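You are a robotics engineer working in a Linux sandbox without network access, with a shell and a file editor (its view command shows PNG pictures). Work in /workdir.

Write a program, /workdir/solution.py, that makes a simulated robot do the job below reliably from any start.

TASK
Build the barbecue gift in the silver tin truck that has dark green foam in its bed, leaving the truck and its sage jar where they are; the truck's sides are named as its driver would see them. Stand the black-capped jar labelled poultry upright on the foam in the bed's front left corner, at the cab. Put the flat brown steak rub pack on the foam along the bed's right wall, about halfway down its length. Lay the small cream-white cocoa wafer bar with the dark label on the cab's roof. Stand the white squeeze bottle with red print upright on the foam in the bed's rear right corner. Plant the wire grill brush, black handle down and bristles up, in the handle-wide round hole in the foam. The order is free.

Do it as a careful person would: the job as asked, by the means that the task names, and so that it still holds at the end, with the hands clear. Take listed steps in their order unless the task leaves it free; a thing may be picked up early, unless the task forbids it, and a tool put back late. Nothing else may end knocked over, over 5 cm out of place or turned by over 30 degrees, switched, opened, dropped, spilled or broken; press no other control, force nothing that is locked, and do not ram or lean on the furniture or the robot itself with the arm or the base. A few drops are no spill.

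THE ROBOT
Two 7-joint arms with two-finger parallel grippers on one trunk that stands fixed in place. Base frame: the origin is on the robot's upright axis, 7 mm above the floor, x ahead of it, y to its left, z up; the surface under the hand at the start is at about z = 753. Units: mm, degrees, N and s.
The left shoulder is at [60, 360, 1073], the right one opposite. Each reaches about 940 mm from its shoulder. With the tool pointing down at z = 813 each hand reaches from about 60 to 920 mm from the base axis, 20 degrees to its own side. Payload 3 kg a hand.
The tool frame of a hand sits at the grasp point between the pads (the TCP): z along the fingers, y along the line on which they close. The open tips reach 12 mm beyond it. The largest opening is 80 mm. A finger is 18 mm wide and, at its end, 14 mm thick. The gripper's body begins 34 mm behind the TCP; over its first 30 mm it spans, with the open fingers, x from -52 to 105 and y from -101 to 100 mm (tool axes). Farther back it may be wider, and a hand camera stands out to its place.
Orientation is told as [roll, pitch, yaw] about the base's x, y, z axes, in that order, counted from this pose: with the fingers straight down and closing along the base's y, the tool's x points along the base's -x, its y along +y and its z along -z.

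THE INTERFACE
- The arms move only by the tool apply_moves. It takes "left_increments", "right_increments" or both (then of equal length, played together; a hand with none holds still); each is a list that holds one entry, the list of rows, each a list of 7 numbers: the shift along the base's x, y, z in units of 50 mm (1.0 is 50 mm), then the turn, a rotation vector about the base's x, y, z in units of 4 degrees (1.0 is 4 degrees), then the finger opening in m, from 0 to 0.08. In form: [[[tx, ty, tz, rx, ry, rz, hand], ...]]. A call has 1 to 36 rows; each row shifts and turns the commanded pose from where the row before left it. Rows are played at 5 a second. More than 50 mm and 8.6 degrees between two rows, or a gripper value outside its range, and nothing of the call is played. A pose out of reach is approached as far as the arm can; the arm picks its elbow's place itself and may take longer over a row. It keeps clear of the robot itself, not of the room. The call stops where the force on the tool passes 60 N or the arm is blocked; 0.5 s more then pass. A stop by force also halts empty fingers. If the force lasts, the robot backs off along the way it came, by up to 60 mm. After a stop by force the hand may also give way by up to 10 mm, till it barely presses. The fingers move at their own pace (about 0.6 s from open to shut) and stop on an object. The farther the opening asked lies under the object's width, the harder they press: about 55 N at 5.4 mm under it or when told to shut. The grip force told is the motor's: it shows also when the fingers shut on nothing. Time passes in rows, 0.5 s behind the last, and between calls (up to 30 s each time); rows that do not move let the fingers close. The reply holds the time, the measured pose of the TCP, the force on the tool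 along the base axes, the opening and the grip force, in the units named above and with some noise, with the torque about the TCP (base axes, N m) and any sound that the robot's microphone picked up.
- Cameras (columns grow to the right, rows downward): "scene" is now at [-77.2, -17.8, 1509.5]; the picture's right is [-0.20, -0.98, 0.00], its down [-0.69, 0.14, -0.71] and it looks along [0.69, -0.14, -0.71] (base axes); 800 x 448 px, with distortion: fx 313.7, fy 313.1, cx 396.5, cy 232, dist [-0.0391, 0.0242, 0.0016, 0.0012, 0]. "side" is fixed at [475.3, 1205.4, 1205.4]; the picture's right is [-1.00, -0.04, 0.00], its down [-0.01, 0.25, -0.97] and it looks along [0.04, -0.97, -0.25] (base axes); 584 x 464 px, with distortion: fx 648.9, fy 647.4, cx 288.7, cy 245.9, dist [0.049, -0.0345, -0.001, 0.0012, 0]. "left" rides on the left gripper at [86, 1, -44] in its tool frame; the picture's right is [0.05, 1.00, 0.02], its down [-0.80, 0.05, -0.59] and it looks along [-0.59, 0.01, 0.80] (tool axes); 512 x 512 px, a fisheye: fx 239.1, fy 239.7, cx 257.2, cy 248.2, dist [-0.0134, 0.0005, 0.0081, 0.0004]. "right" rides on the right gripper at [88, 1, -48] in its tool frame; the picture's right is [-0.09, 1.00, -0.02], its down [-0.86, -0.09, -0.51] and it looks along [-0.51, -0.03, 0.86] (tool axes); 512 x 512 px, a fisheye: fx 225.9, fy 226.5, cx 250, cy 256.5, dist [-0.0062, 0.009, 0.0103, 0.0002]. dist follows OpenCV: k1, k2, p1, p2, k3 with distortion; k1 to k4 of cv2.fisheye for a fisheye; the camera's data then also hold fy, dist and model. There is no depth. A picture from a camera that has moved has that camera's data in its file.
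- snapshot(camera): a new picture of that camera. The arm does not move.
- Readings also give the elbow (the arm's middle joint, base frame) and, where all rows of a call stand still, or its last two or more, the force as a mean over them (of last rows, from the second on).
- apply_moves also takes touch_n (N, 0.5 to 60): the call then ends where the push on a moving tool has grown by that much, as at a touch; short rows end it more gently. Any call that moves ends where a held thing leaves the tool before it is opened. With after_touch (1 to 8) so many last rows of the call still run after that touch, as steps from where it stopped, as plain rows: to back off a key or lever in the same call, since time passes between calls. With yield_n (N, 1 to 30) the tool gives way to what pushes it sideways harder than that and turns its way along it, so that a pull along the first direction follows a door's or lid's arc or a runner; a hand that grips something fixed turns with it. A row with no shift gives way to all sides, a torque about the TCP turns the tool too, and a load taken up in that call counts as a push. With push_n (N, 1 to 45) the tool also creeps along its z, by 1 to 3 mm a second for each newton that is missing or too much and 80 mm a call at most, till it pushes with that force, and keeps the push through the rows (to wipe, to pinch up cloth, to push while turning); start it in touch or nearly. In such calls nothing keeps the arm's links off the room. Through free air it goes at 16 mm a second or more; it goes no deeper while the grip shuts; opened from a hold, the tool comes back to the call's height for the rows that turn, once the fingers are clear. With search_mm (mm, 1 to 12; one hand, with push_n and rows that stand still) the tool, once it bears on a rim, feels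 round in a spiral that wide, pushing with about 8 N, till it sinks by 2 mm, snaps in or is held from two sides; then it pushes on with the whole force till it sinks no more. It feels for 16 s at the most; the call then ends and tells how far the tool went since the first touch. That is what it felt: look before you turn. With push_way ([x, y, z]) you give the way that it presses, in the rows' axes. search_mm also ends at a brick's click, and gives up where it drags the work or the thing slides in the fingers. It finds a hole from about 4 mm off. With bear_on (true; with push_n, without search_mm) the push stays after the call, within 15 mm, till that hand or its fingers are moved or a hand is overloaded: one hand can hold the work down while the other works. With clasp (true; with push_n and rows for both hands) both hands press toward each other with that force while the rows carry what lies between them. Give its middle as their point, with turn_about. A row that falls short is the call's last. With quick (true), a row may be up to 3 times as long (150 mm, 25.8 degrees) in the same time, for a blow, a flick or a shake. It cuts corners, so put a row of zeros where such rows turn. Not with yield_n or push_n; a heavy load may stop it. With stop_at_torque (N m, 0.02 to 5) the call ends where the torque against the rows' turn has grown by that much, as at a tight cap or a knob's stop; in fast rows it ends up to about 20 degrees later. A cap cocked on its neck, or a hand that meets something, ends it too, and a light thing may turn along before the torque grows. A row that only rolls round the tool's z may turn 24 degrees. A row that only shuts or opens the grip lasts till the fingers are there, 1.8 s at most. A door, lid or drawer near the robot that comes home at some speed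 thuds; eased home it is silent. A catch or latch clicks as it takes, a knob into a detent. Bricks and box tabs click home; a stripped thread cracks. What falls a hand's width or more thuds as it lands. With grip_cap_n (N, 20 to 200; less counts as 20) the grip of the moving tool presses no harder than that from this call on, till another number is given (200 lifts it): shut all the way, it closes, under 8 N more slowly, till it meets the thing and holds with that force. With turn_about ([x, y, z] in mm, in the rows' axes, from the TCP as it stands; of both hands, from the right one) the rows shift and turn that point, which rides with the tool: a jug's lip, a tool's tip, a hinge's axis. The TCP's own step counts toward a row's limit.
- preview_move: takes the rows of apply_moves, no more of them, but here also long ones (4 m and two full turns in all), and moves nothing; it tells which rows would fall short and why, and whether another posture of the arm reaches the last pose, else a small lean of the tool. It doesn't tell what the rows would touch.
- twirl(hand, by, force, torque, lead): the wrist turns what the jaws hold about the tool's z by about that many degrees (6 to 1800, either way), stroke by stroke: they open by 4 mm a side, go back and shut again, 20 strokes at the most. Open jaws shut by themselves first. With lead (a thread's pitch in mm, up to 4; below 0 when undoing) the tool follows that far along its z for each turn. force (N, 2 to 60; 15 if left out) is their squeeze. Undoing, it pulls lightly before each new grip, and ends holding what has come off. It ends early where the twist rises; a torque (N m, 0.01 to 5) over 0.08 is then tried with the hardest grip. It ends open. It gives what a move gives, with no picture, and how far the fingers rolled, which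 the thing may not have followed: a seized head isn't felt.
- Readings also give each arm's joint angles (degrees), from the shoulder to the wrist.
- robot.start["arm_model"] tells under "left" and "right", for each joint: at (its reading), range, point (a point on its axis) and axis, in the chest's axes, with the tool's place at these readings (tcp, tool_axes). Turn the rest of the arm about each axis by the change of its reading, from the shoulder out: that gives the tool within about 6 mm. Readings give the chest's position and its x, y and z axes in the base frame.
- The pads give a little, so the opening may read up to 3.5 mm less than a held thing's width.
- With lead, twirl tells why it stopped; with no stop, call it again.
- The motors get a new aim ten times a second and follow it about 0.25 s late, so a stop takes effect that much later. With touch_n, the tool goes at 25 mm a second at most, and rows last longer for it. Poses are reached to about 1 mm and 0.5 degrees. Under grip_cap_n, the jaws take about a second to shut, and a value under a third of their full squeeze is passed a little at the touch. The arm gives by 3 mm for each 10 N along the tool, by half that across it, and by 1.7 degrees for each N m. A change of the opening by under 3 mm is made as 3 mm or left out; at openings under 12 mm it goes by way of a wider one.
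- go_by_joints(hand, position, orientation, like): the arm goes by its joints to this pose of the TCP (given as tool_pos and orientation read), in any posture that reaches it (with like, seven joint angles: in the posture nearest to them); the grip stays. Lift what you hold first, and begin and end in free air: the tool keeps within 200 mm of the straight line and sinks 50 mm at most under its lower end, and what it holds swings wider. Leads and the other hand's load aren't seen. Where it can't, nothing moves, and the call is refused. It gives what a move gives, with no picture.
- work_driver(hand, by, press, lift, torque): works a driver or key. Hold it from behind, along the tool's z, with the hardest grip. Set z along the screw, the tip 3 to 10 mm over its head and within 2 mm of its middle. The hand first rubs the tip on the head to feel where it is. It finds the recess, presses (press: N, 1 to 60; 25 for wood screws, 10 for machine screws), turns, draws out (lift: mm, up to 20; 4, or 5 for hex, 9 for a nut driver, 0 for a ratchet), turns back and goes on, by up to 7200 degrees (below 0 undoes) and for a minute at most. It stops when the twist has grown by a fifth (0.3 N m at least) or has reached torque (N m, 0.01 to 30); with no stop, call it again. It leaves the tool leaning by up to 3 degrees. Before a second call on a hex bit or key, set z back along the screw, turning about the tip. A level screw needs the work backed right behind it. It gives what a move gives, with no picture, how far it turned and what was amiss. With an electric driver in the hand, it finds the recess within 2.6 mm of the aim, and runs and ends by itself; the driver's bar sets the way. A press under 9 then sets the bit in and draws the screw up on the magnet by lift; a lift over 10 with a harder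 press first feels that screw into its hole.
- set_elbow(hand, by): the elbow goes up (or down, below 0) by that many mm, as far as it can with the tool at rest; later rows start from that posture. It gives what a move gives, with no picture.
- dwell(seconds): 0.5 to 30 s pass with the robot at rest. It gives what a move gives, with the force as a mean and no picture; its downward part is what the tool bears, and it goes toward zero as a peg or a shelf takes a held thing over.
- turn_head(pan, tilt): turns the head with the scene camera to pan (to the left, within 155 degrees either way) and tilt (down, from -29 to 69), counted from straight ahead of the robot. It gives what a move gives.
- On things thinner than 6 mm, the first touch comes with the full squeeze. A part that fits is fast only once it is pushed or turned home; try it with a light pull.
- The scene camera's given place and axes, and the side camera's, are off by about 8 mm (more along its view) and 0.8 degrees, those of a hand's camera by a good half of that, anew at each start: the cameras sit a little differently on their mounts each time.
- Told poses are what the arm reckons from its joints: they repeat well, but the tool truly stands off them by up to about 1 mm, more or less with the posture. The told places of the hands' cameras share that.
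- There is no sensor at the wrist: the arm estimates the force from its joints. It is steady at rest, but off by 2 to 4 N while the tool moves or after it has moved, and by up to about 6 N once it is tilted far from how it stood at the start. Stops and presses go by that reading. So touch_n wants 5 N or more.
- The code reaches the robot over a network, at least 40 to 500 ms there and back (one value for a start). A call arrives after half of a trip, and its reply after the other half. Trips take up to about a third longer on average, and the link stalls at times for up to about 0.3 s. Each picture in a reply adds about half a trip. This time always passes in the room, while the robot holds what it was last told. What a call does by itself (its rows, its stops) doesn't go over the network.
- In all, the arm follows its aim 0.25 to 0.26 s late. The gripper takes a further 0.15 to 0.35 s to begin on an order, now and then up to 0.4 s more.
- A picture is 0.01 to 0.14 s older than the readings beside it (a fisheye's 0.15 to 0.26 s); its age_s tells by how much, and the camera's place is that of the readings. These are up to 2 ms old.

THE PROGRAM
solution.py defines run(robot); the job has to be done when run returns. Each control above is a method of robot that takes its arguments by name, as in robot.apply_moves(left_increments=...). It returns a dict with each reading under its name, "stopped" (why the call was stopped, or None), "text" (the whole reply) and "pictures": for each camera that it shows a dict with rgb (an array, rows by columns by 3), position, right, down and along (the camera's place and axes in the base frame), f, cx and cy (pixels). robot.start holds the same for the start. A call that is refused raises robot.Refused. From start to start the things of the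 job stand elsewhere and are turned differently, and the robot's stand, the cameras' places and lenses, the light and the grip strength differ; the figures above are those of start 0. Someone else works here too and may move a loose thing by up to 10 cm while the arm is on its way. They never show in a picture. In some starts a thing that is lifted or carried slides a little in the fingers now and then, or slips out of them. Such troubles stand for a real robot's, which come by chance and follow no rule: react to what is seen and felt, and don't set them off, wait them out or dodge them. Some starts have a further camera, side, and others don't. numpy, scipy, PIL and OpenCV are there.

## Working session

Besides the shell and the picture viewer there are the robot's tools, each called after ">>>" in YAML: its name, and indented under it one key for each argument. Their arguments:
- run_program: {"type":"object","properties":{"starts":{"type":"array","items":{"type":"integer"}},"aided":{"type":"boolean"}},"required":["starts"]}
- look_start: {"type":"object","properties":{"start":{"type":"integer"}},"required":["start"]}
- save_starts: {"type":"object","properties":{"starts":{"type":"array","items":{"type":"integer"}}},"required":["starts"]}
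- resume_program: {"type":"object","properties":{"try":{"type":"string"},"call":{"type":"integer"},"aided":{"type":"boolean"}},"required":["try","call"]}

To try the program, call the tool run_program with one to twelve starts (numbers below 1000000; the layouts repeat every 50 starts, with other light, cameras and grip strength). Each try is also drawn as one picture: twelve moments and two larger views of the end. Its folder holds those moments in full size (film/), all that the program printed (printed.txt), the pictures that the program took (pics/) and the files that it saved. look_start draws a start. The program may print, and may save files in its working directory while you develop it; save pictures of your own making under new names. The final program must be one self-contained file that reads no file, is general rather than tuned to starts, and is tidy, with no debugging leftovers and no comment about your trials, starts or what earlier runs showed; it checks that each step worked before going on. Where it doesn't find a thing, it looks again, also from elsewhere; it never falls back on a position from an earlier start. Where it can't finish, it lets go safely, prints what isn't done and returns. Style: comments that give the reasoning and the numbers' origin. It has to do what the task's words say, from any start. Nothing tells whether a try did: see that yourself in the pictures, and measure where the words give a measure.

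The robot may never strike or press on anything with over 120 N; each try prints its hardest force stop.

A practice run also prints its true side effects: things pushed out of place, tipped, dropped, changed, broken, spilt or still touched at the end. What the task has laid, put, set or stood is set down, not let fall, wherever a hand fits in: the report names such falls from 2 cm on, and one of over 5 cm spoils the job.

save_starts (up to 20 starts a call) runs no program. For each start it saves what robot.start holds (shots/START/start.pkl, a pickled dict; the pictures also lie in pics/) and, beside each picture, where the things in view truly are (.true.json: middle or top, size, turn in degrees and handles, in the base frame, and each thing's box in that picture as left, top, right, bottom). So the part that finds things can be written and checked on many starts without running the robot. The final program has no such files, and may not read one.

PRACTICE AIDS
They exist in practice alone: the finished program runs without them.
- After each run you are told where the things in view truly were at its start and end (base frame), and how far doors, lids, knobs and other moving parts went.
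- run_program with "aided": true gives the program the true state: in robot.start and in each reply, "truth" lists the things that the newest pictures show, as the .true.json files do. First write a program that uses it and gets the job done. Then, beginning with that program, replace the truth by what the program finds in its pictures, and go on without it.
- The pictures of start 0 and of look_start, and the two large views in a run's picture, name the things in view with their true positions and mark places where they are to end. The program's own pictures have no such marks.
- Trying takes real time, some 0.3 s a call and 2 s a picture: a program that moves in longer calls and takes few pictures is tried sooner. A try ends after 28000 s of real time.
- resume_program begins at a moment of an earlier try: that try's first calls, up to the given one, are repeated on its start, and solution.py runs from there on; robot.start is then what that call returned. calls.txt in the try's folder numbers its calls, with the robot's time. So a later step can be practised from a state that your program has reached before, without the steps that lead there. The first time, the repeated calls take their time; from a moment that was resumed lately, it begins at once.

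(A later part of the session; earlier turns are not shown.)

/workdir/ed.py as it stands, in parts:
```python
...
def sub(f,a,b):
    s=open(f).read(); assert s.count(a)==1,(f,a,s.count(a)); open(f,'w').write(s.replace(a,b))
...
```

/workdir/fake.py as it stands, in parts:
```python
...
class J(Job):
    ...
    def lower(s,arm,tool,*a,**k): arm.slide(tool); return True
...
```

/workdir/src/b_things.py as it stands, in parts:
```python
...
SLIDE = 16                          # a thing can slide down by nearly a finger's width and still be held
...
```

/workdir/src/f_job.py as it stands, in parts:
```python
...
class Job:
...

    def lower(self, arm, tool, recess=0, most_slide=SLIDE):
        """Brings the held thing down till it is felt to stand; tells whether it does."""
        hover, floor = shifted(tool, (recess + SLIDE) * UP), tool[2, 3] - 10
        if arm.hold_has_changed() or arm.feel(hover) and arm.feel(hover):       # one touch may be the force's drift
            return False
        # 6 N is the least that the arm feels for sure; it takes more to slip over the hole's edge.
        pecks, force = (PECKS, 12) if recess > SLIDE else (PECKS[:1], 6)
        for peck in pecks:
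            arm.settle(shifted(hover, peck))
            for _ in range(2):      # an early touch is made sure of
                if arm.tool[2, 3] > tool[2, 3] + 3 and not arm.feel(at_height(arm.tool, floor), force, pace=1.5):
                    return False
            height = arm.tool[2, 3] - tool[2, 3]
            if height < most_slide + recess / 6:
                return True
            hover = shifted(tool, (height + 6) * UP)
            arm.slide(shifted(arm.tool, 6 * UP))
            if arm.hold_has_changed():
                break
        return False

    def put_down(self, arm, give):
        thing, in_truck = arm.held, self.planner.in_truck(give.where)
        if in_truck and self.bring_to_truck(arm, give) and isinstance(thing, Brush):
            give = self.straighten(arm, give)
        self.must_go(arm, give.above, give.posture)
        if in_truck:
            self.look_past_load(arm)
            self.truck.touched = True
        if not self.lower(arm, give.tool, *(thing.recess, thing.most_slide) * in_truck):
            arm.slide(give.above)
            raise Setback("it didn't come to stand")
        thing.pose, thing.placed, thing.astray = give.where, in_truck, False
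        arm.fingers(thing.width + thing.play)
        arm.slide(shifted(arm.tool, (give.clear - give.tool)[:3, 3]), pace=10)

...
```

```bash
cd /workdir && cat src/b_things.py; cat mc.sh mc.py fk.sh; cat ed.py
```

```text
from a_camera import *
# ----------------------------------------------------------------------------------------------
# The things. Each has its own frame: z up as it is to stand, the origin in the middle of its foot.
# All sizes are measured on the things themselves.
# ----------------------------------------------------------------------------------------------

FOAM, RIM, ROOF = 48, 66, 121       # the truck's levels over the table
SLIDE = 16                          # a thing can slide down by nearly a finger's width and still be held


def grips(height, tilts, short=0.0):
    """Tool poses in a thing's frame: closing along its y, `short` before its axis."""
    return [pose(leaning(0, tilt), (-short, 0, height)) for tilt in tilts]


def lying(half_thickness):
    """The pose of a thing that lies on its +x side."""
    return pose(turn("y", 90), (0, 0, half_thickness))


def rectangle(xs, ys, z):
    return loop(lattice(xs, ys, [z])[[0, 1, 3, 2]])


def dotted(segments, pitch=2.5):
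    """Pairs of a point and a direction along segments."""
    starts, ends = np.moveaxis(np.asarray(segments, float), 1, 0)
    counts = np.maximum(1, np.round(np.linalg.norm(ends - starts, axis=1) / pitch)).astype(int)
    owner = np.repeat(np.arange(len(counts)), counts)
    shares = (np.cumsum(counts)[owner] - np.arange(len(owner)) - 0.5) / counts[owner]
    runs = (ends - starts)[owner]
    return np.stack([starts[owner] + shares[:, None] * runs, unit(runs)], 1)


class Setback(Exception):
    """A step did not work out; the caller looks again and tries anew."""


class Thing:
    name = ""
    solids = []             # its shape, for keeping clear of it
    outlined = 1            # so many of the solids have the very outline that pictures show
    lines = None            # sharp lines to go by where the outline is faint
    is_round = False
    is_dark = True          # darker than the table, so its outline is known to be light outside
    is_faint = False        # nearly of the table's own colour, and not to be told from it in strong light
    middle = (0, 0, 0)
    rests = [pose()]        # the ways in which it may rest on the table, the usual one first
    marks = {}              # kind of surface (its main one first): points where it shows
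    side_marks = {}         # those to go by instead when it has fallen over
    around = None           # points just outside it
    rough = None            # lines, one of which runs over a pattern that the thing's other end lacks
    least_merit = 0.35      # about midway between what it earns in pictures and what other things do
    step_back = 0           # how far the hand draws back for its first look before it takes the thing
    width = 0               # between the fingers
    play = 14               # how much wider they open to let go
    squeeze = 200           # the grip's cap, in N
    most_slide = SLIDE      # a touch so much too early still counts as standing in its place
    grips = []              # the best first
    goal = pose()           # in the truck's frame ...
    recess = 0              # ... so deep under the foam's top

    def __init__(self, where=None):
        self.pose = where
        self.placed = False     # it has been put in the truck ...
        self.confirmed = False  # ... and seen there afterwards
        self.astray = False     # it may be anywhere near its pose
        self.false_alarms = 0   # how often it was missed and then found where it had been

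    @property
    def place(self):
        return apply(self.pose, self.middle)

    @property
    def has_fallen(self):
        return all(abs(self.pose[2, 2] - other[2, 2]) > 0.5 for other in (self.rests[0], self.goal))

    @property
    def gape(self):
        """The opening with which the fingers come for it."""
        return min(80, self.width + 36)

    def doubt(self):
        """A picture doesn't show it at its pose. After two false alarms, that side just shows it badly."""
        if self.false_alarms < 2:
            self.astray = True
            raise Setback(f"the {self.name} isn't where it was")

    def marks_at(self, where):
        return self.side_marks if self.side_marks and where[2, 2] < 0.9 else self.marks

    def has_heading(self, where):
        return not self.is_round or where[2, 2] < 0.9

    def distance(self, points):
        local = apply(inverse(self.pose), points)
        return np.min([solid.distance(local) for solid in self.solids], 0)

    def contains(self, points):
        local = apply(inverse(self.pose), points)
        return any(solid.distance(local).min() < -5 for solid in self.solids[:self.outlined])

    def hides(self, eye, points):
        return hidden(self.solids[:self.outlined], *(apply(inverse(self.pose), p) for p in (eye, points)))

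    def skin(self):
        return np.vstack([solid.skin() for solid in self.solids])

    def spins(self):
        """The turns about its own z that make no difference to a grip."""
        return [pose(turn("z", angle)) for angle in range(0, 360, 15 if self.is_round else 180)]

    def edges(self, eye):
        """Points on the edges that a picture from the eye shows, each with the edge's direction."""
        if self.lines is None:
            return self.outline(eye)
        dots = dotted(self.lines)
        return dots[~hidden(self.solids, eye, dots[:, 0] + 2 * UP)]

    def outline(self, eye):
        solids = self.solids[:self.outlined]
        parts = []
        for solid in solids:
            ahead = unit(solid.corners.mean(0) - eye)
            across = unit(np.cross(ahead, np.eye(3)[np.abs(ahead).argmin()]))
            flat = (solid.corners - eye) @ np.array([across, np.cross(ahead, across), ahead]).T
            hull = cv2.convexHull((1000 * flat[:, :2] / flat[:, 2:]).astype(np.float32), returnPoints=False)
            dots = dotted(loop(solid.corners[hull[:, 0]]))
            parts.append(dots[~hidden([s for s in solids if s is not solid], eye, dots[:, 0])])
        return np.vstack(parts)

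    def halo(self, eye):
        """Points 5 mm outside its outline."""
        dots = self.outline(eye)
        return dots[:, 0] + 5 * unit(np.cross(dots[:, 1], dots[:, 0] - eye))


class Truck(Thing):
    """The origin is under the round hole; x points to the cab and y to the driver's left."""
    name = "truck"
    solids = [Box((-112, 172), (-109, 57), (0, FOAM - 1)),                              # fenders and foam
              Box((61, 113), (-82, 30), (0, ROOF)), Box((113, 165), (-80, 28), (0, 85)),        # cab, hood
              Box((-108, 61), (-90, -82), (0, 62)), Box((-108, 61), (-95, -90), (0, RIM)),      # right wall
              Box((-109, -107), (-82, 30), (0, 64)),                                    # tailgate
              Box((-108, 61), (29, 43), (0, 64)), Box((-108, 36), (24, 48), (0, 79)),   # left wall, tufts
              Cylinder(22, (FOAM, 147), (-83, 2))]                                      # the sage jar
    outlined = len(solids)
    lines = np.vstack([
        rectangle((61.3, 112.8), (-82, 30.6), ROOF - 0.6),
        [[(-104, y, z), (56, y, z)] for y, z in ((-82.1, 61.6), (-95.4, RIM))],         # the flared right rim
        [[(40, y, z), (58, y, z)] for y, z in ((29.2, 62.5), (42.7, RIM))],             # the left one
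        [[(-108.2, -78, 64), (-108.2, 20, 64)]],                                        # the tailgate
        rectangle((-17.2, 23.1), (-48.1, -40), FOAM), [[(-26.2, 0, FOAM), (-26.2, 16, FOAM)]],  # slots
        loop(circle(12.4, FOAM - 0.4, 40))])                             # the round hole
    is_dark = False
    middle = (0, -26, FOAM)
    marks = {"dark": np.vstack([lattice((-95, -50, 0, 50), (-70, -40, -10), [56]), [[-83, 2, 136]] * 3]),
             "tin": np.vstack([lattice((72, 102), (-70, -26, 18), [112]), lattice([140], (-50, 0), [56])])}
    around = np.vstack([lattice([-130], (-70, -26, 18), [56]), lattice((-90, -20, 50), [-115], [56]),
                        lattice((-90, -30), [-80], [112]), lattice([87], (-105, 55), [112])])
    least_merit = 0.45
    touched = False         # since its pose was last taken


class Bar(Thing):
    name = "cocoa wafer bar"
    solids = [Box((-30, 30), (-12, 12), (2, 11)), Box((-42.5, 42.5), (-14, 14), (6, 7))]
    outlined = 2
    lines = np.vstack([                                                                 # the label and its emblem
        loop(np.array([(-13, -10, 12), (28, -10, 12), (36, -11, 7.5), (36, 11, 7.5), (28, 10, 12), (-9, 10, 12)])),
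        loop(np.array([(-33, -8, 9), (-21, -7, 12), (-21, 7, 12), (-33, 8, 9)]))])
    is_dark = False
    middle = (0, 0, 6)
    marks = {"teal": np.vstack([lattice((-26, -6, 12, 31), (-5, 5), [11]), lattice((-6, 31), [0], [11])])}
    around = np.vstack([lattice((-26, 0, 30), (-19, 19), [11]), lattice((-43, 45), (-5, 5), [9])])
    least_merit = 0.47
    width = 28
    play = 10
    squeeze = 20
    grips = grips(16.5, (15, 25, 35))
    goal = pose(turn("z", -90), (88, -28, ROOF))


class Pack(Thing):
    name = "steak rub pack"
    solids = [Box((-5.5, 5.5), (-20, 20), (0, 85)), Box((-1.5, 1.5), (-20, 20), (80, 96))]
    outlined = 2
    middle = (0, 0, 48)
    ON_EDGE = pose(turn("xz", (90, 90)), (-44, 0, 20))      # on a long edge, its length along x
    rests = [pose(), lying(6), ON_EDGE]
    marks = {"brown": np.vstack([lattice([0], (-14, 0, 14), (44, 60, 76, 88)), lattice([0], (-17, 17), [20])])}
    around = np.vstack([lattice((-18, 18), (-9, 9), [76]), lattice([0], (-29, 29), (20, 76)),
                        lattice([0], (-10, 10), (-10, 112))])
    rough = [[(x, -14, z), (x, 14, z)] for x, z in ((-3, 3), (-3, 4.5))]       # speckles; the seal is plain
    squeeze = 20
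    step_back = 160             # from straight above, its glossy faces just mirror the table
    most_slide = 11             # with 14 mm it would stand on the wall
    SPOT = (-12, -70, FOAM)     # 6 mm from the wall

    @property
    def is_on_edge(self):
        """Then it is taken by its faces, and goes along the wall as it is."""
        return abs(self.pose[2, 1]) > 0.7

    @property
    def width(self):
        return 12 if self.is_on_edge else 40

    @property
    def grips(self):
        if self.is_on_edge:
            return [inverse(self.ON_EDGE) @ pose(turn("z", yaw)) @ grip
                    for grip in grips(35, (10, 25)) for yaw in (0, 180)]
        return grips(77, (25, 32, 40, 15)) + grips(76, (52, 62, 75, 88), 11)

    @property
    def goal(self):
        if self.is_on_edge:
            return shifted(self.ON_EDGE, (0, *self.SPOT[1:]))       # so its end leaves room for the bottle
        return pose(turn("z", -90), self.SPOT)


class Jar(Thing):
    name = "poultry jar"
    solids = [Cylinder(22, (79, 98)), Cylinder(21, (1, 74))]
    outlined = 2
    is_round = True
    middle = (0, 0, 50)
    rests = [pose(), lying(21.5)]
    marks = {"dark": np.vstack([circle(15, 88, 8), [[0, 0, 88], [0, 0, 12]]])}
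    side_marks = {"black": lattice([-17], (-14, 0, 14), (85, 93)),                      # the cap
                  "ochre": lattice([-17], (-14, 0, 14), (57, 65))}                      # a band under the neck
    around = np.vstack([circle(32, 88, 8), circle(34, 44, 4), [[0, 0, 120]]])
    least_merit = 0.33
    width = 44
    grips = grips(88, (20, 30)) + grips(96, (20, 30, 40)) + grips(89, (70, 80))
    goal = pose(place=(37.5, 1.8, 43))
    recess = 5


class Bottle(Thing):
    name = "squeeze bottle"
    solids = [Cylinder(26.5, (2, 153)), Cylinder(19, (158, 180)), Cylinder(4.5, (180, 216))]
    outlined = 3
    is_round = True
    is_dark = False
    middle = (0, 0, 80)
    rests = [pose(), lying(26.5)]
    marks = {"bluish": np.vstack([circle(14, z, 4) for z in (8, 40, 72, 104, 136, 168)])}
    around = np.vstack([*(circle(38, z, 8) for z in (30, 120)), [[0, 0, -14], [0, -30, 178], [0, 30, 178]]])
    is_faint = True
    least_merit = 0.47
    width = 53
    squeeze = 30
    grips = grips(140, (78, 86, 72), 2)       # with less tilt the camera would come to the nozzle
    goal = pose(place=(-77.8, -51.5, 45))
    recess = 3


class Brush(Thing):
    name = "grill brush"
    solids = [Barrel((11.3, 0), (13, 88), (11.8, 134)), Barrel((13, 134), (13, 157), (10, 160)),
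              Box((-3, 3), (-28, 28), (160, 260)), Box((-12, 12), (-80, 80), (260, 350))]
    outlined = 2
    is_round = True
    middle = (0, 0, 80)
    rests = [lying(13)]
    marks = {"dark": lattice([0], (-5, 5), np.linspace(8, 152, 7)), "wiry": lattice([0], (-10, 10), (305, 325))}
    around = np.vstack([lattice([0], (-22, 22), (20, 80, 140)), lattice([0], (-7, 7), (-12, 176))])
    rough = [[(0, 6 * side, 170), (0, 18.5 * side, 232)] for side in (-1, 1)]      # the twisted stem
    least_merit = 0.4
    width = 26
    grips = grips(149, (80, 85, 76), 3)       # with less tilt its upper end would hide its foot from the camera
    goal = pose(place=(0, 0, 17))
    recess = 31
(OMP_NUM_THREADS=1 timeout 570 python3 mc.py 0 $@ > v/f0.txt 2>&1 &  OMP_NUM_THREADS=1 timeout 570 python3 mc.py 1 $@ > v/f1.txt 2>&1; wait); cat v/f0.txt v/f1.txt | grep -v '^OK'; cat v/f0.txt v/f1.txt | grep -c '^OK'
# Monte-Carlo of fallen things on real clutter maps. mc.py part seed count kinds
from replay import *
import os,io,contextlib
if not os.path.exists('v/lay.pkl'):
    L={}
    for r,V,T in pickle.load(open('v/surv.pkl','rb')):
        k=int(r.split('start')[1])%50
        if k in L: continue
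        P=true_poses(list(T.values())); th=[c(P[c.name]) for c in(Truck,Bar,Pack,Jar,Bottle,Brush)]; S=Survey(V,P['truck'][2,3])
        th+=[Jar(w) for m,w in S.sightings(Jar(),th,[pose()],7)]; c=Clutter(S,th); c.gaps=c.gaps.astype(np.float32); L[k]=([t.pose for t in th],c)
    pickle.dump(L,open('v/lay.pkl','wb'))
L=pickle.load(open('v/lay.pkl','rb'))
def case(seed,kinds):
    rng=np.random.default_rng(seed); k=list(L)[seed%len(L)]; n=int(rng.choice(kinds)); j=J(Fake(k)); p=j.planner; poses,p.clutter=L[k]; j.out=[]; j.is_jar_chosen=True
    for t,w in zip(p.things,poses): t.pose=w
    p.things+=[Jar(w) for w in poses[6:]]; p.table=poses[0][2,3]
    for t in j.gifts[:n]: t.pose=j.truck.pose@t.goal; t.placed=True
    t=j.gifts[n]; src=t.place; moved=rng.random()<0.25
    for _ in range(999):
        rest=t.rests[0 if moved or len(t.rests)==1 else 2 if n==1 and rng.random()<.2 else 1]; rest=shifted(rest,apply(rest,t.middle)*[-1,-1,0])
        spot=src+(0 if moved else rng.random()**2*.8)*(j.truck.place-src)+rng.normal(size=3)*50; spot[2]=p.table
        w=pose(turn('z',heading(poses[5][:3,2])+rng.normal()*35 if n==4 else rng.random()*360),spot)@rest; pts=apply(w,t.skin())
        if p.gaps(pts,t).min()>1 and spot[0]>250 and pts[:,0].min()>150: break
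    t.pose=w; return j,t,k
if __name__=='__main__':
  for seed in range(int(sys.argv[2])+int(sys.argv[1]),int(sys.argv[2])+int(sys.argv[3]),2):
    j,t,k=case(seed,[int(c) for c in sys.argv[4]]); t0=time.time(); d='%d L%d %s %s h%d z%d'%(seed,k,t.name.split()[-1],t.place[:2].round(),heading(t.pose[:3,2]),round(t.pose[2,2]+2*abs(t.pose[2,1]))); f=io.StringIO()
    with contextlib.redirect_stdout(f):
        for _ in range(5):
            if not t.placed and f.getvalue().count('Setback')<1: j.attempt(j.advance,t)
    print('OK ' if t.placed and not f.getvalue() else 'BAD',d,*[o for o in j.out if o[0]!='h'],f.getvalue()[9:30].strip(),'%.0fs'%(time.time()-t0),flush=True)
(OMP_NUM_THREADS=1 python3 ${1:-fake.py} 0 9 > v/f0.txt 2>&1 &  OMP_NUM_THREADS=1 python3 ${1:-fake.py} 10 19 > v/f1.txt 2>&1; wait); cat v/f0.txt v/f1.txt | uniq
import re
A,B,C,D,E,F=['src/%s.py'%n for n in 'a_camera b_things c_sight d_arm e_plan f_job'.split()]
def sub(f,a,b):
    s=open(f).read(); assert s.count(a)==1,(f,a,s.count(a)); open(f,'w').write(s.replace(a,b))
def redef(f,name,text):
    """replace a def (any indent) up to the next line of the same or lower indent"""
    s=open(f).read(); ms=list(re.finditer(r'^( *)def %s\('%name,s,flags=re.M)); assert len(ms)==1,(name,len(ms)); m=ms[0]; n=len(m.group(1))
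    e=re.compile(r'\n+(?= {0,%d}\S)'%n).search(s,m.end()); end=e.start() if e else len(s)-1
    open(f,'w').write(s[:m.start()]+text.strip('\n')+s[end:] if text else s[:m.start()]+s[e.end():])
```

```bash
cd /workdir && python3 - <<'E'
from ed import *
sub(F,"""        if not self.lower(arm, give.tool, *(thing.recess, thing.most_slide) * in_truck):""",
"""        recess, most_slide = (thing.recess, thing.most_slide) if in_truck else (0, SLIDE)
        if not self.lower(arm, give.tool, recess, most_slide):""")
sub(F,"def lower(self, arm, tool, recess=0, most_slide=SLIDE):","def lower(self, arm, tool, recess, most_slide):")
E
cat fake.py; cat dev.py; cat x_drop.py; sh mc.sh 0 100 01122334
```

```text
# offline kinematic stand-in: true poses, no pictures. usage: fake.py first last
from data import *
import json,f_job
class Fake:
    class Refused(Exception): pass
    def __init__(s,k):
        s.start=pickle.load(open(f'shots/{k}/start.pkl','rb')); s.r=dict(s.start); s.ch={h:Chain(s.start,h) for h in('left','right')}; s.n=0; s.w=0
    def put(s,h,q):
        T=s.ch[h].forward(q[None])[0][0]; s.n+=1
        if getattr(s,'arm',0) and s.arm.held: s.top=max(s.top,apply(T@s.arm.hold,s.arm.held.skin())[:,2].min()-s.tb)
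        s.r.update({h+'_joint angles':q,h+'_tool_pos':T[:3,3],h+'_orientation':Rotation.from_matrix(T[:3,:3]@TOOL_DOWN).as_euler('xyz',degrees=True),'stopped':None}); return s.r
    def go_by_joints(s,hand,position,orientation,like): return s.put(hand,np.array(like))
    def dwell(s,seconds): return s.r
    def snapshot(s,camera): return s.start
    def apply_moves(s,**k):
        h='left' if 'left_increments' in k else 'right'; q=np.array(s.r[h+'_joint angles'],float); T=s.ch[h].forward(q[None])[0][0]
        for row in k[h+'_increments'][0]:
            T=pose(Rotation.from_rotvec(np.array(row[3:6])*4,degrees=True).as_matrix()@T[:3,:3],T[:3,3]+np.array(row[:3])*50)
        s.r[h+'_opening']=row[6]*1000 or s.w; s.r[h+'_grasp_force']=20*(row[6]==0)
        return s.put(h,s.ch[h].solve(T,q[None],margin=0)[0][0])
def truth(k):
    T={}
    for f in glob.glob(f'shots/{k}/**/*.true.json',recursive=True):
        j=json.load(open(f)); T.update({t['name']:t for t in (j if isinstance(j,list) else j['things'])})
    return T
class NoC:
    def __init__(s,z): s.ground=lattice(np.arange(330,720,8),np.arange(-300,400,8),[z]); s.elbow_room=np.full(len(s.ground),99)
    def distance(s,p): return p[...,2]-600
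    def room_at(s,p): return p[...,0]-200
f_job.fit_in_hand=lambda t,h,v:(1,h)
class J(Job):
    def survey(s):
        s.look_round(); T=s.T; P=true_poses(list(T.values())); s.truck.pose=P['truck']; s.out=[len(s.look_into_truck(3))]
        for t in s.planner.things: t.pose=P[t.name]
        s.planner.things+=[Jar(pose(place=np.array(T[n]['centre'])-[0,0,47])) for n in('garlic jar','paprika jar') if n in T]
        s.planner.table=P['truck'][2,3]; s.planner.clutter=NoC(s.planner.table); s.tweak()
    def tweak(s): pass
    def follow(s,t,*a,**k): s.robot.w=t.width; return True
    def inspect(s,*a,**k):
        s.out.append('v%d'%len(s.look_into_truck(2))); s.truck.touched=False
        for t in s.gifts: t.confirmed=True
    def look_past_load(s,arm,*a,**k): pass
    def bring_to_truck(s,*a): r=Job.bring_to_truck(s,*a); s.out.append('h%d'%s.robot.top if r else 'NOLOOKOUT'); return r
    def pick_up(s,arm,*a): Job.pick_up(s,arm,*a); s.robot.top=0; s.robot.arm=arm; s.robot.tb=s.planner.table
    def lower(s,arm,tool,*a,**k): arm.slide(tool); return True
    def search(s,t): pass
    def plan(s,t):
        r=Job.plan(s,t); s.out.append('%s:%s%s %.1f/%.1f'%(r.thing.name.split()[-1],r.arm.side[0],'' if s.planner.in_truck(r.give.where) else '*',r.take.cost,r.give.cost)); return r
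if __name__=='__main__':
    for k in range(int(sys.argv[1]),int(sys.argv[2])+1):
        t0=time.time(); j=J(Fake(k)); j.T=truth(k)
        try: j.run()
        except (Setback,RuntimeError) as e: print('FAIL',e)
        print(k,*j.out,j.robot.n,'%.0fs'%(time.time()-t0),flush=True)
# ---- development harness (never part of the final file)
import pickle,sys,time,traceback
np.set_printoptions(linewidth=220,suppress=True)
SH=[]; G={'truth':{}}
def log(*a):
    with open('log.txt','a') as f: print('%6.1f'%G['job'].left.readings['t'],*a,file=f)
TN={'cocoa wafer bar':'cocoa candy bar'}
def truth_of(thing):
    for t in G.get('last') or []:
        if t['name']==TN.get(thing.name,thing.name): return t
def inhand(arm):
    t=arm.held and truth_of(arm.held)
    return 'inhand %s tilt %s'%(apply(inverse(arm.tool),t['centre']).round(1),t['tilt']) if t else ''
def err(thing):
    try:
        P=true_poses(list(G['truth'].values()))[thing.name]
        return 'err %s yaw %.1f'%((thing.place-apply(P,thing.middle)).round(1),(heading(thing.pose[:3,1])-heading(P[:3,1])+90)%180-90)
    except Exception as e: return 'at %s'%(None if thing.pose is None else thing.place.round())
def wrap(cls,name):
    def deco(f):
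        old=getattr(cls,name); setattr(cls,name,lambda *a,**k:f(old,*a,**k))
    return deco
def note(reply):
    G['last']=reply.get('truth')
    for t in G['last'] or []:
        n=t['name']; o=G['truth'].get(n)
        if o and 'centre' in t and n in('poultry jar','steak rub pack','cocoa candy bar','squeeze bottle','grill brush','tin gift truck','garlic jar','paprika jar'):
            d=np.subtract(t['centre'],o['centre'])
            if np.abs(d).max()>1.5 and not any(a.held and TN.get(a.held.name,a.held.name)==n for a in G['job'].arms): log('   TRUE MOVE',n,d,'tilt',t['tilt'])
        G['truth'][n]=t
@wrap(Arm,'call')
def _(old,arm,control,**k):
    try: return old(arm,control,**k)
    finally:
        r=arm.readings; note(r)
        if control!='dwell': log('   .',arm.side[0],[f.name for f in traceback.extract_stack() if f.name not in('_','<lambda>','play')][-1],arm.tool[:3,3].round(1),arm.posture.round().astype(int),'F',arm.reading('wrist_force'),'o',arm.opening,arm.reading('grasp_force'),(r['stopped'] or '')[:30],inhand(arm))
@wrap(Arm,'view')
def _(old,arm,reply):
    v=old(arm,reply)
    if 'job' in G: note(reply)
    tag=[f.name for f in traceback.extract_stack() if f.name not in('_','<lambda>','look','look_at','<listcomp>')][-1]+' '+G.get('thing','')
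    SH.append(dict(pic=reply['pictures'][arm.side],cam=arm.side,tag=tag,tool=arm.tool,open=arm.opening,truth=reply.get('truth'),hold=arm.hold if arm.held else None,held=arm.held and arm.held.name,error=arm.mount.error,
      poses=[(type(t).__name__,t.pose,t.placed) for t in G['job'].planner.things] if 'job' in G else None))
    if 'job' in G: log('  look',len(SH)-1,tag)
    return v
@wrap(Survey,'sightings')
def _(old,s,thing,*a,**k):
    keep=thing.least_merit; thing.least_merit=keep*0.6; r=old(s,thing,*a,**k); thing.least_merit=keep
    log('  sightings',thing.name,len(s.views),[(round(float(m),2),apply(w,thing.middle).round().tolist()) for m,w in r]); return [e for e in r if e[0]>keep]
@wrap(Job,'follow')
def _(old,job,thing,view):
    r=old(job,thing,view); log(' follow',thing.name,r,err(thing)); return r
@wrap(Job,'inspect')
def _(old,job):
    old(job); log(' INSPECT',err(job.truck),[int(t.confirmed) for t in job.gifts if t.placed])
_fit=fit
def fit(thing,*a,**k):
    r=_fit(thing,*a,**k)
    if sys._getframe(1).f_code.co_name in('inspect','truck_in'): log('  FIT',thing.name,len(a[1]),'%.2f'%r[1],np.round(apart(r[0],a[0]),1))
    return r
_rp=reads_poultry
def reads_poultry(*a):
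    r=_rp(*a); log(' LABEL %.2f'%r,a[0].place.round()); return r
@wrap(Job,'survey')
def _(old,job):
    old(job)
    for t in job.planner.things: log('SURVEY',t.name,err(t))
@wrap(Planner,'transfer')
def _(old,p,arm,thing,*a):
    t0=time.time(); r=old(p,arm,thing,*a); log('  transfer',arm.side,thing.name,round(r[0],1),r.take and '%.1f %.1f tilt %d az %d'%(r.take.cost,r.give.cost,round(angle_between(r.give.tool[:3,2],-UP)),round(heading(r.give.tool[:3,2])-heading(p.things[0].pose[:3,0]))),'%.1fs'%(time.time()-t0)); return r
@wrap(Job,'go')
def _(old,job,arm,tool,*a,**k):
    r=old(job,arm,tool,*a,**k)
    if not r: log('  NOWAY',arm.side,tool[:3,3].round(),len(job.planner.postures_at(arm,tool)),job.planner.hand_gap(tool[None],arm.opening,arm.held).round())
    return r
@wrap(Job,'advance')
def _(old,job,thing):
    G['thing']=thing.name; log('DELIVER',thing.name)
    try: return old(job,thing)
    except Setback as e: log('SETBACK',e); raise
_fih=fit_in_hand
def fit_in_hand(thing,hold,view):
    r=_fih(thing,hold,view); d=inverse(hold)@r[1]; t=truth_of(thing)
    log(' HOLD',thing.name,'e %.2f foot'%r[0],d[:3,3].round(1),'rot',Rotation.from_matrix(d[:3,:3]).as_rotvec(degrees=True).round(1),'tilt %.1f true'%angle_between((view.tool@r[1])[:3,2],UP),t and t['tilt']); return r
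def result(job):
    P=true_poses(list(G['truth'].values()))
    if 'truck' in P: print('RES',' '.join('%s %s/%s'%(t.name.split()[-1],(inverse(P['truck'])@P[t.name]-t.goal)[:3,3].round().astype(int).tolist(),G['truth'][TN.get(t.name,t.name)]['tilt']) for t in job.gifts if t.name in P))
def main(job): job.run()
def run(robot):
    G['job']=job=Job(robot); note(robot.start)
    try: main(job); result(job)
    except Exception: log(traceback.format_exc()); print(traceback.format_exc()[-200:])
    finally: pickle.dump(SH,open('shots.pkl','wb'))
DROPPED=set()
@wrap(Job,'put_down')
def _(old,job,arm,give):
    t=arm.held
    if t.name not in DROPPED and t in job.gifts[1:4]:
        DROPPED.add(t.name); rng=np.random.default_rng(int(abs(t.place[0]*10)))
        arm.slide(shifted(arm.tool,15*UP))
        for sgn in rng.permutation([-1,1]):
            g=arm.tool@pose(turn('y',sgn*32))
            if job.planner.load_gap(arm,g[None])[0]>10 and job.go(arm,g,arm.posture): break
        arm.held=None; arm.asked_opening=t.width+20; arm.play(np.zeros((5,6))); arm.asked_opening=0; log('DROP'); arm.held=t; arm.play(np.zeros((3,6)))
    return old(job,arm,give)
BAD 24 L5 jar [617. 162.] h-45 z0 no grip reaches it 59s
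BAD 54 L5 pack [ 438. -217.] h46 z2 bottle:r* 0.0/0.0 no grip reaches it 134s
BAD 70 L0 bottle [682. -65.] h74 z0 brush:r* 0.0/0.0 no grip reaches it 41s
BAD 94 L5 bar [690. 117.] h0 z1 jar:l* 0.0/0.0 no grip reaches it 8s
BAD 9 L9 jar [663. 207.] h-50 z0 no grip reaches it 65s
BAD 13 L3 brush [644. 151.] h-101 z0 no grip reaches it 14s
BAD 21 L1 pack [ 315. -364.] h40 z0 pack:r* 2.2/0.0 no clear way for the 16s
BAD 37 L6 pack [549. -76.] h46 z2 brush:r* 0.0/0.0 bottle:r* 0.0/0.0 no grip reaches it 234s
BAD 47 L6 bar [675.  68.] h0 z1 bottle:l* 0.0/0.0 brush:r* 1.1/1.1 jar:l* 0.0/0.0 no grip reaches it 26s
BAD 61 L1 jar [530. 249.] h28 z0 no grip reaches it 78s
82
```

```bash
cd /workdir && cat src/c_sight.py
```

```text
from b_things import *
# ----------------------------------------------------------------------------------------------
# Finding things
# ----------------------------------------------------------------------------------------------

NEAREST, FARTHEST = 200, 1050       # what is nearer lies beside the trunk, what is farther is out of reach


def edges_near(view, thing, where, reach, screens, light_outside):
    """Pairs points of the thing's outline with the strongest edge within `reach` pixels of each.

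    Gives the points (in the thing's frame), the outline's normals, the edges' pixels and weights.
    """
    dots = thing.edges(apply(inverse(where), view.eye))
    points = apply(where, dots[:, 0])
    pixels = view.project(points)
    shown = sample(view.open_sight, pixels[None])[0] > 0.99
    for screen in screens:
        shown &= ~screen.hides(view.eye, points)
    along = view.project(apply(where, dots[:, 0] + dots[:, 1])) - pixels
    scale = np.linalg.norm(along, axis=1)       # pixels to a mm of outline
    along = unit(along)
    normal = np.c_[along[:, 1], -along[:, 0]]
    steps = np.arange(-reach - 1, reach + 1.1, 0.5)
    across = pixels[:, None] + steps[:, None] * normal[:, None]
    profile = np.mean([sample(view.shades, across + k * along[:, None]) for k in (-1.5, 0, 1.5)], 0)
    slope = np.gradient(profile, 0.5, axis=1)
    strength = ndimage.gaussian_filter1d(np.sqrt((slope ** 2).mean(2)), 1.0, axis=1)
    if light_outside:
        strength *= np.where(slope.sum(2) > 0, 1, 0.2)
    before, here, after = strength[:, :-2], strength[:, 1:-1], strength[:, 2:]
    peaks = here * (here >= before) * (here > after) * (sample(view.open_sight, across)[:, 1:-1] > 0.99)
    best = np.arange(len(dots)), np.argmax(np.sqrt(peaks) * np.exp(-0.7 * (steps[1:-1] / reach) ** 2), 1)
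    bend = np.minimum(before[best] - 2 * here[best] + after[best], -1e-9)
    offset = steps[1:-1][best[1]] + np.clip(0.25 * (before[best] - after[best]) / bend, -0.25, 0.25)
    # The grain's slopes stay under about 0.004; one of 0.015 is an edge beyond doubt.
    sure = np.clip((peaks[best] - 0.004) / 0.011, 0, 1)
    columns = dots[:, 0], normal, pixels + offset[:, None] * normal, sure, np.minimum(scale, 1.5)
    return [column[shown] for column in columns]


def fit(thing, where, views, spread, screens=(), pivot=None, reaches=(7, 5, 3, 2, 2), on_table=True):
    """Moves a pose till the thing's outline lies on the pictures' edges.

    `spread` is how far it may shift along and turn about the axes of `pivot` (by default the
    base's, at the thing's middle). Gives the pose and the share of the outline that has an edge.
    """
    pivot = pose(place=apply(where, thing.middle)) if pivot is None else pivot
    spread, start, change = np.array(spread, float), inverse(pivot) @ where, np.zeros(6)
    for reach in reaches:
        found = [edges_near(view, thing, where, reach, screens, on_table and thing.is_dark) for view in views]
        sure, length = (np.concatenate([columns[k] for columns in found]) for k in (3, 4))
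        if length.sum() < 12:
            return where, 0.0

        def misses(x):
            trial = pivot @ nudge(x * spread) @ start
            return np.concatenate([((view.project(apply(trial, points)) - edges) * normals).sum(1)
                                   for view, (points, normals, edges, _, _) in zip(views, found)])

        miss = misses(change)
        effect = np.array([misses(change + 0.01 * step) - miss for step in np.eye(6)]).T / 0.01
        for _ in range(6):
            weight = sure * length / (1 + (3 * miss / reach) ** 2) ** 2
            step = -np.linalg.solve((effect.T * weight) @ effect + np.eye(6), (effect.T * weight) @ miss + change)
            change, miss = change + step, miss + effect @ step
        where = pivot @ nudge(change * spread) @ start
    return where, float((np.sqrt(sure) * length * (np.abs(miss) < 1.3)).sum() / length.sum())


def likeness(thing, where, views, screens=()):
    """How far the pictures show the thing's colour inside its outline and another just outside."""
    kind, marks = next(iter(thing.marks_at(where).items()))
    sums = np.zeros((2, 2))
    for view in views:
        eye = apply(inverse(where), view.eye)
        for row, points in zip(sums, (apply(where, marks), apply(where, thing.halo(eye)))):
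            pixels = view.project(points)[None]
            shown = sample(view.open_sight, pixels)[0] / (eye @ eye)        # near pictures count most
            for screen in screens:
                shown *= ~screen.hides(view.eye, points)
            row += (shown * sample(view.kinds[kind], pixels)[0]).sum(), shown.sum()
    inside, outside = sums[:, 0] / (sums[:, 1] + 1e-9)
    return np.clip((inside - outside) / 0.3, 0, 1) if thing.is_faint else inside * (1 - outside) ** 2


def roughness(thing, where, views):
    """How much the brightness flickers all along one of the thing's rough lines."""
    if not thing.rough or where[2, 2] > 0.9:
        return 1.0
    points = apply(where, [np.linspace(start, end, 48) for start, end in thing.rough])
    flicker, count = 0, 1e-9
    for view in views:
        pixels = view.project(points)
        grey = sample(view.shades, pixels).mean(2)
        shown = ndimage.minimum_filter1d(sample(view.open_sight, pixels), 9) / ((points - view.eye) ** 2).sum(2)
        flicker += np.minimum(np.abs(grey - ndimage.gaussian_filter1d(grey, 3)), 0.03) * shown
        count += shown
    return np.percentile(ndimage.uniform_filter1d(flicker / count, 5), 20, axis=1).max()


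def judge(thing, guess, views, screens):
    """Fits a guess along the table. Gives its merit, from 0 to 1, and the pose."""
    is_truck = isinstance(thing, Truck)     # it tells the table's height, and its ends swing far
    spread = 10, 10, 10 * (is_truck and len(views) > 3), 0, 0, 10 * thing.has_heading(guess)
    where, edged = fit(thing, guess, views, spread, screens, reaches=(12, 9) * is_truck + (7, 5, 3, 2, 2))
    inner = apply(where, np.vstack([thing.middle, *thing.marks.values()]))
    if any(other.contains(inner) for other in screens if not (other.placed or thing.placed)):
        return 0.0, where                   # two things can't be in one place
    return edged * np.sqrt(likeness(thing, where, views, screens)), where


def fit_in_hand(thing, hold, view):
    """How a thing sits in the fingers. It can only slide along the pads and turn between them.

    Gives the share of its outline that has an edge, and its pose in the tool's frame.
    """
    trials = []
    for tilt, drop in itertools.product(range(-16, 17, 2), (-9, -4.5, 0, 4.5)):
        guess = view.tool @ pose(turn("y", tilt)) @ hold @ pose(place=drop * UP)
        where, edged = fit(thing, guess, [view], (2, 0.5, 2, 0.5, 2, 0.5), pivot=view.tool, reaches=(9, 5, 3, 2),
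                           on_table=False)
        eye = apply(inverse(where), view.eye)
        around = thing.halo(eye)
        pixels = view.project(apply(where, around[~hidden(thing.solids[:2], eye, 3 * around - 2 * eye)]))[None]
        bare = sample(view.kinds["table"], pixels).sum() / (sample(view.open_sight, pixels).sum() + 20)
        trials.append((edged * np.sqrt(bare), inverse(view.tool) @ where))
    edged, found = max(trials, key=merit_of)
    # The camera looks along it, and so can't tell how far it has slid lengthwise; the touch will.
    return edged, found @ pose(place=(inverse(found) - inverse(hold))[2, 3] * UP)


def stem_shift(hold, before, after):
    """How far the held brush's stem seems to have moved between two pictures; its foot moves 5 times as far."""
    pitch, rim = 0.3, 8
    points = apply(hold, lattice([0], pitch * np.arange(-40, 40), np.arange(160, 200, pitch))).reshape(80, -1, 3)
    patches = [sample(view.shades, before.project(apply(before.tool, points))).mean(2) for view in (before, after)]
    old, new = (patch - cv2.GaussianBlur(patch, (0, 0), 3) for patch in patches)
    best = cv2.minMaxLoc(cv2.matchTemplate(old, new[rim:-rim, rim:-rim], cv2.TM_CCOEFF_NORMED))[3]
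    return pitch * np.linalg.norm(np.subtract(best, rim))


class Survey:
    """What several pictures agree on, level by level over the table."""
    PITCH = 4.0

    def __init__(self, views, table, middle=(580, 30), radius=720):
        self.views, self.table = views, table
        # The grid goes on beyond the radius, as the brush does beyond its middle, but not beyond the table.
        axes = [np.arange(m - h, m + h, self.PITCH) for m, h in zip(middle, np.minimum(radius + 260, (520, 720)))]
        self.grid = np.stack(np.meshgrid(*axes, [table], indexing="ij"), -1)[:, :, 0]
        x, y, _ = np.moveaxis(self.grid, 2, 0)
        self.within = (np.hypot(x - middle[0], y - middle[1]) < radius) & (x > NEAREST) & (np.hypot(x, y) < FARTHEST)
        self.levels = {}

    def level(self, height):
        """For each kind of surface, the share of the pictures that show it at each point."""
        height = self.PITCH * round(height / self.PITCH)
        if height not in self.levels:
            count, sums = 0, {}
            for view in self.views:
                pixels = view.project(self.grid + height * UP)
                count = count + sample(view.open_sight, pixels)
                for kind, mask in view.kinds.items():
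                    sums[kind] = sums.get(kind, 0) + sample(mask, pixels)
            self.levels[height] = {kind: total / (count + 0.5) for kind, total in sums.items()}
        return self.levels[height]

    def score_marks(self, thing, attitude):
        """How well the thing's marks fit at each point of the grid."""
        def shares(kind, points):
            return [np.roll(self.level(z)[kind], (round(-x / self.PITCH), round(-y / self.PITCH)), (0, 1))
                    for x, y, z in apply(attitude, points) if z > 0]

        marks, around = thing.marks_at(attitude), thing.around
        if attitude[2, 2] < 0.9:        # a point just over a lying thing has it behind in every picture
            around = around[np.abs((around - thing.middle) @ attitude[2, :3]) < 10]
        main, *others = (np.mean(shares(kind, points), 0) for kind, points in marks.items())
        # Something larger of the same colour shows it at one of the points around, at least.
        score = np.maximum(0, main - 0.7 * np.max(shares(next(iter(marks)), around), 0))
        return score * np.prod(others, 0) * np.mean(shares("table", around), 0)

    def score_flanks(self, thing, attitude):
        """For a cylinder of the table's own colour: how much of its two flanks shows as an edge."""
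        body = thing.solids[0]
        axis = apply(attitude, lattice([0], [0], np.linspace(body.zs[0] + 12, body.zs[1] - 8, 6)))
        inside = self.level(axis[3, 2])
        likely = self.within & (np.maximum(inside["table"], inside["tin"]) - inside["dark"] > 0.35)
        centres = self.grid[likely][:, None] + axis
        hits, count = 0, 0
        for view in self.views:
            across = body.radius * unit(np.cross(centres[:, :1] - view.eye, attitude[:3, 2]))
            for flank in (centres + across, centres - across):
                pixels = view.project(flank)
                run = pixels[:, -1] - pixels[:, 0]
                way = np.round(np.arctan2(run[:, 0], -run[:, 1]) * 8 / np.pi).astype(int) % 8
                columns, rows = np.moveaxis(np.clip(np.round(pixels).astype(int), 0, min(view.rgb.shape[:2]) - 1), 2, 0)
                weight = view.open_sight[rows, columns] * np.minimum(1, np.linalg.norm(run, axis=1) / 50)[:, None]
                hits = hits + (view.edge_ways[way[:, None], rows, columns] * weight).sum(1)
                count = count + weight.sum(1)
        score = np.zeros(likely.shape, np.float32)
        score[likely] = hits / (count + 8)
        return score

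    def guesses(self, thing, rest, score, count):
        """The likeliest poses of a thing that rests in a given way, at least 30 mm apart."""
        rest = shifted(rest, apply(rest, thing.middle) * [-1, -1, 0])
        yaws = np.arange(0, 360, 5) if thing.has_heading(rest) else [0]
        attitudes = [pose(turn("z", yaw)) @ rest for yaw in yaws]
        scores = np.array([score(thing, attitude) for attitude in attitudes])
        scores = ndimage.uniform_filter(scores, (3, 1, 1), mode="wrap")
        best = cv2.GaussianBlur(scores.max(0), (0, 0), 0.6) * self.within
        for _ in range(count):
            at = np.unravel_index(best.argmax(), best.shape)
            if best[at] > 0:
                yield shifted(attitudes[scores[:, at[0], at[1]].argmax()], self.grid[at])
            best[np.linalg.norm(self.grid - self.grid[at], axis=-1) < 30] = 0

    def sightings(self, thing, screens, rests, count=4):
        """Pairs of merit and pose for all that looks like the thing, the best first."""
        def judged(guess, yaw=0, along=0, across=0):
            guess = turned(guess, apply(guess, thing.middle), yaw) @ pose(place=(0, across, along))
            merit, where = judge(thing, guess, self.views, screens)
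            # A few glimpses may match by chance.
            seen = sum(sample(view.open_sight, view.project(apply(where, skin))[None]).mean() for view in self.views)
            return merit * min(1, seen / min(3, 0.7 * len(self.views))), where

        def polished(best):
            """A fit may have caught on a shadow's edge or slid along a flank, so it is tried from all round."""
            changes = [(yaw,) for yaw in (-20, -8, 8, 20)]
            if best[1][2, 2] < 0.9:
                changes += [(0, along) for along in (-22, -11, 11, 22)] + [(0, 0, across) for across in (-7, 7)]
            for _ in range(2):
                best = max([best] + [judged(best[1], *change) for change in changes], key=merit_of)
            return best

        skin = thing.skin()
        scores = [self.score_marks] + [self.score_flanks] * thing.is_faint
        guesses = [guess for rest, score in itertools.product(rests, scores)
                   for guess in self.guesses(thing, rest, score, count)]
        found = []
        for best in sorted(map(judged, guesses), key=merit_of, reverse=True):
            if best[0] < 0.5 * thing.least_merit or any(
                    np.linalg.norm(apply(best[1] - other, thing.middle)) < 40 and np.allclose(other[2], best[1][2], atol=0.5)
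                    for _, other in found):
                continue
            if thing.has_heading(best[1]):
                best = polished(best)
                best = max(best, polished(judged(best[1], 180)),        # the marks may mistake one end for the other
                           key=lambda way: way[0] ** 4 * roughness(thing, way[1], self.views))
            found.append(best)
        return sorted((entry for entry in found if entry[0] > thing.least_merit), key=merit_of, reverse=True)


def merit_of(sighting):
    return sighting[0]


class Clutter:
    """The other things on the table, which are colourful: the space that is so in most pictures."""
    CELL = 2 * Survey.PITCH
    # The far right of the table has a black glue gun and a clear glass of glue sticks, which no colour gives away.
    GLUE_CORNER = Box((570, 900), (-1000, -470), (-1, 115))

    def __init__(self, survey, things):
        heights = np.arange(0, 130, self.CELL)
        cells = survey.grid[::2, ::2, None] + heights[:, None] * UP
        full = np.dstack([survey.level(z)["gaudy"][::2, ::2] > 0.66 for z in heights])
        full = np.logical_and.accumulate(full, axis=2)          # nothing floats
        bare = cv2.medianBlur(survey.level(0)["table"], 5)[::2, ::2] > 0.45
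        for thing in things:
            full &= thing.distance(cells) > 14
        full |= self.GLUE_CORNER.distance(cells - survey.table * UP) < 0
        self.ground = cells[:, :, 0]
        self.elbow_room = ndimage.distance_transform_edt(np.pad(bare, 1), self.CELL)[1:-1, 1:-1]
        self.gaps = ndimage.distance_transform_edt(~np.pad(full, ((0, 0), (0, 0), (0, 22))), self.CELL)

    def distance(self, points):
        return ndimage.map_coordinates(self.gaps, self.cells_at(points), order=1, mode="nearest")

    def share_under(self, points):
        """The share of the points that are over clutter."""
        return np.mean(self.distance(points * [1, 1, 0]) < self.CELL)

    def room_at(self, points):
        """How far the bare table reaches round the spot under each point."""
        return ndimage.map_coordinates(self.elbow_room, self.cells_at(points)[:2], order=1)

    def cells_at(self, points):
        return np.moveaxis((points - self.ground[0, 0]) / self.CELL, -1, 0)


# The lines of print on a jar's label: height on the jar, size of the small letters, length and blackness.
COMMON_PRINT = [(55.5, 3, 28, 0.8), (23.5, 3, 19, 0.9)]     # the brand and three leaves
LABELS = {"Poultry Seasoning": [(43.5, 4, 23, 1), (35.5, 4, 32, 1)],
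          "Garlic Powder": [(43, 5, 26, 1), (32, 5, 32, 1)],
          "Smoked Paprika": [(43.5, 5, 32, 1), (33, 5, 32, 1)]}


def unrolled(jar, view, bearings, heights):
    """The brightness of the jar's side, laid flat, and how squarely each spot of it is seen."""
    angle, height = np.meshgrid(np.radians(bearings), heights)
    outward = np.dstack([np.cos(angle), np.sin(angle), 0 * angle])
    points = jar.pose[:3, 3] + 21.2 * outward + height[..., None] * UP
    pixels = view.project(points)
    facing = (unit(view.eye - points) * outward).sum(2) * sample(view.open_sight, pixels)
    return sample(view.rgb / view.white, pixels, cv2.INTER_CUBIC).mean(2), facing


def label_bearing(jar, views):
    """Where the white label, 115 degrees of the dark jar's round, most likely faces."""
    bearings = np.arange(0, 360, 3)
    light, count = 0.4 * 0.01, 0.01     # a side that no picture shows counts as middling grey
    for view in views:
        grey, facing = unrolled(jar, view, bearings, np.arange(22, 62, 4))
        weight = np.maximum(0, facing - 0.25) * (300 / np.linalg.norm(view.eye - jar.place)) ** 2
        light, count = light + (np.minimum(grey, 0.6) * weight).mean(0), count + weight.mean(0)
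    return bearings[ndimage.uniform_filter1d(light / count, 115 // 3, mode="wrap").argmax()]


def reads_poultry(jar, view):
    """How much better the label's print matches "Poultry Seasoning" than the other jars' names.

    Single letters blur, but the lines' lengths and spacing tell the names apart: the right one
    gives about 0.1 and a wrong one about -0.2. Where no label is legible, it gives 0.
    """
    pitch = 0.5
    seen_from = heading(view.eye - jar.place)
    grey, _ = unrolled(jar, view, seen_from + np.degrees(np.arange(-34, 34, pitch) / 21.2), np.arange(8, 72, pitch))
    grey = cv2.GaussianBlur(grey, (0, 0), 1)
    paper = cv2.morphologyEx(grey, cv2.MORPH_CLOSE, np.ones((19, 5)))
    ink = cv2.GaussianBlur(1 - grey / (paper + 0.01), (0, 0), 3, sigmaY=1).astype(np.float32)
    matches = {}
    for name, lines in LABELS.items():
        for stretch, slant in itertools.product((0.94, 1, 1.06), (-0.06, 0, 0.06)):     # the jar's place is a little off
            along, up = np.meshgrid(np.arange(-19, 19.1, pitch), np.arange(20, 60, pitch))
            up = 40 + (up - 40) * stretch + slant * along
            layout = sum(density * (np.abs(along) < length / 2) * (np.abs(up - z) < size / 2)
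                         for z, size, length, density in [*lines, *COMMON_PRINT])
            layout = cv2.GaussianBlur(layout.astype(np.float32), (0, 0), 3, sigmaY=2)
            matches[name] = max(matches.get(name, 0), cv2.matchTemplate(ink, layout, cv2.TM_CCOEFF_NORMED).max())
    is_legible = max(matches.values()) > 0.72
    return is_legible * (matches.pop("Poultry Seasoning") - max(matches.values()))
```

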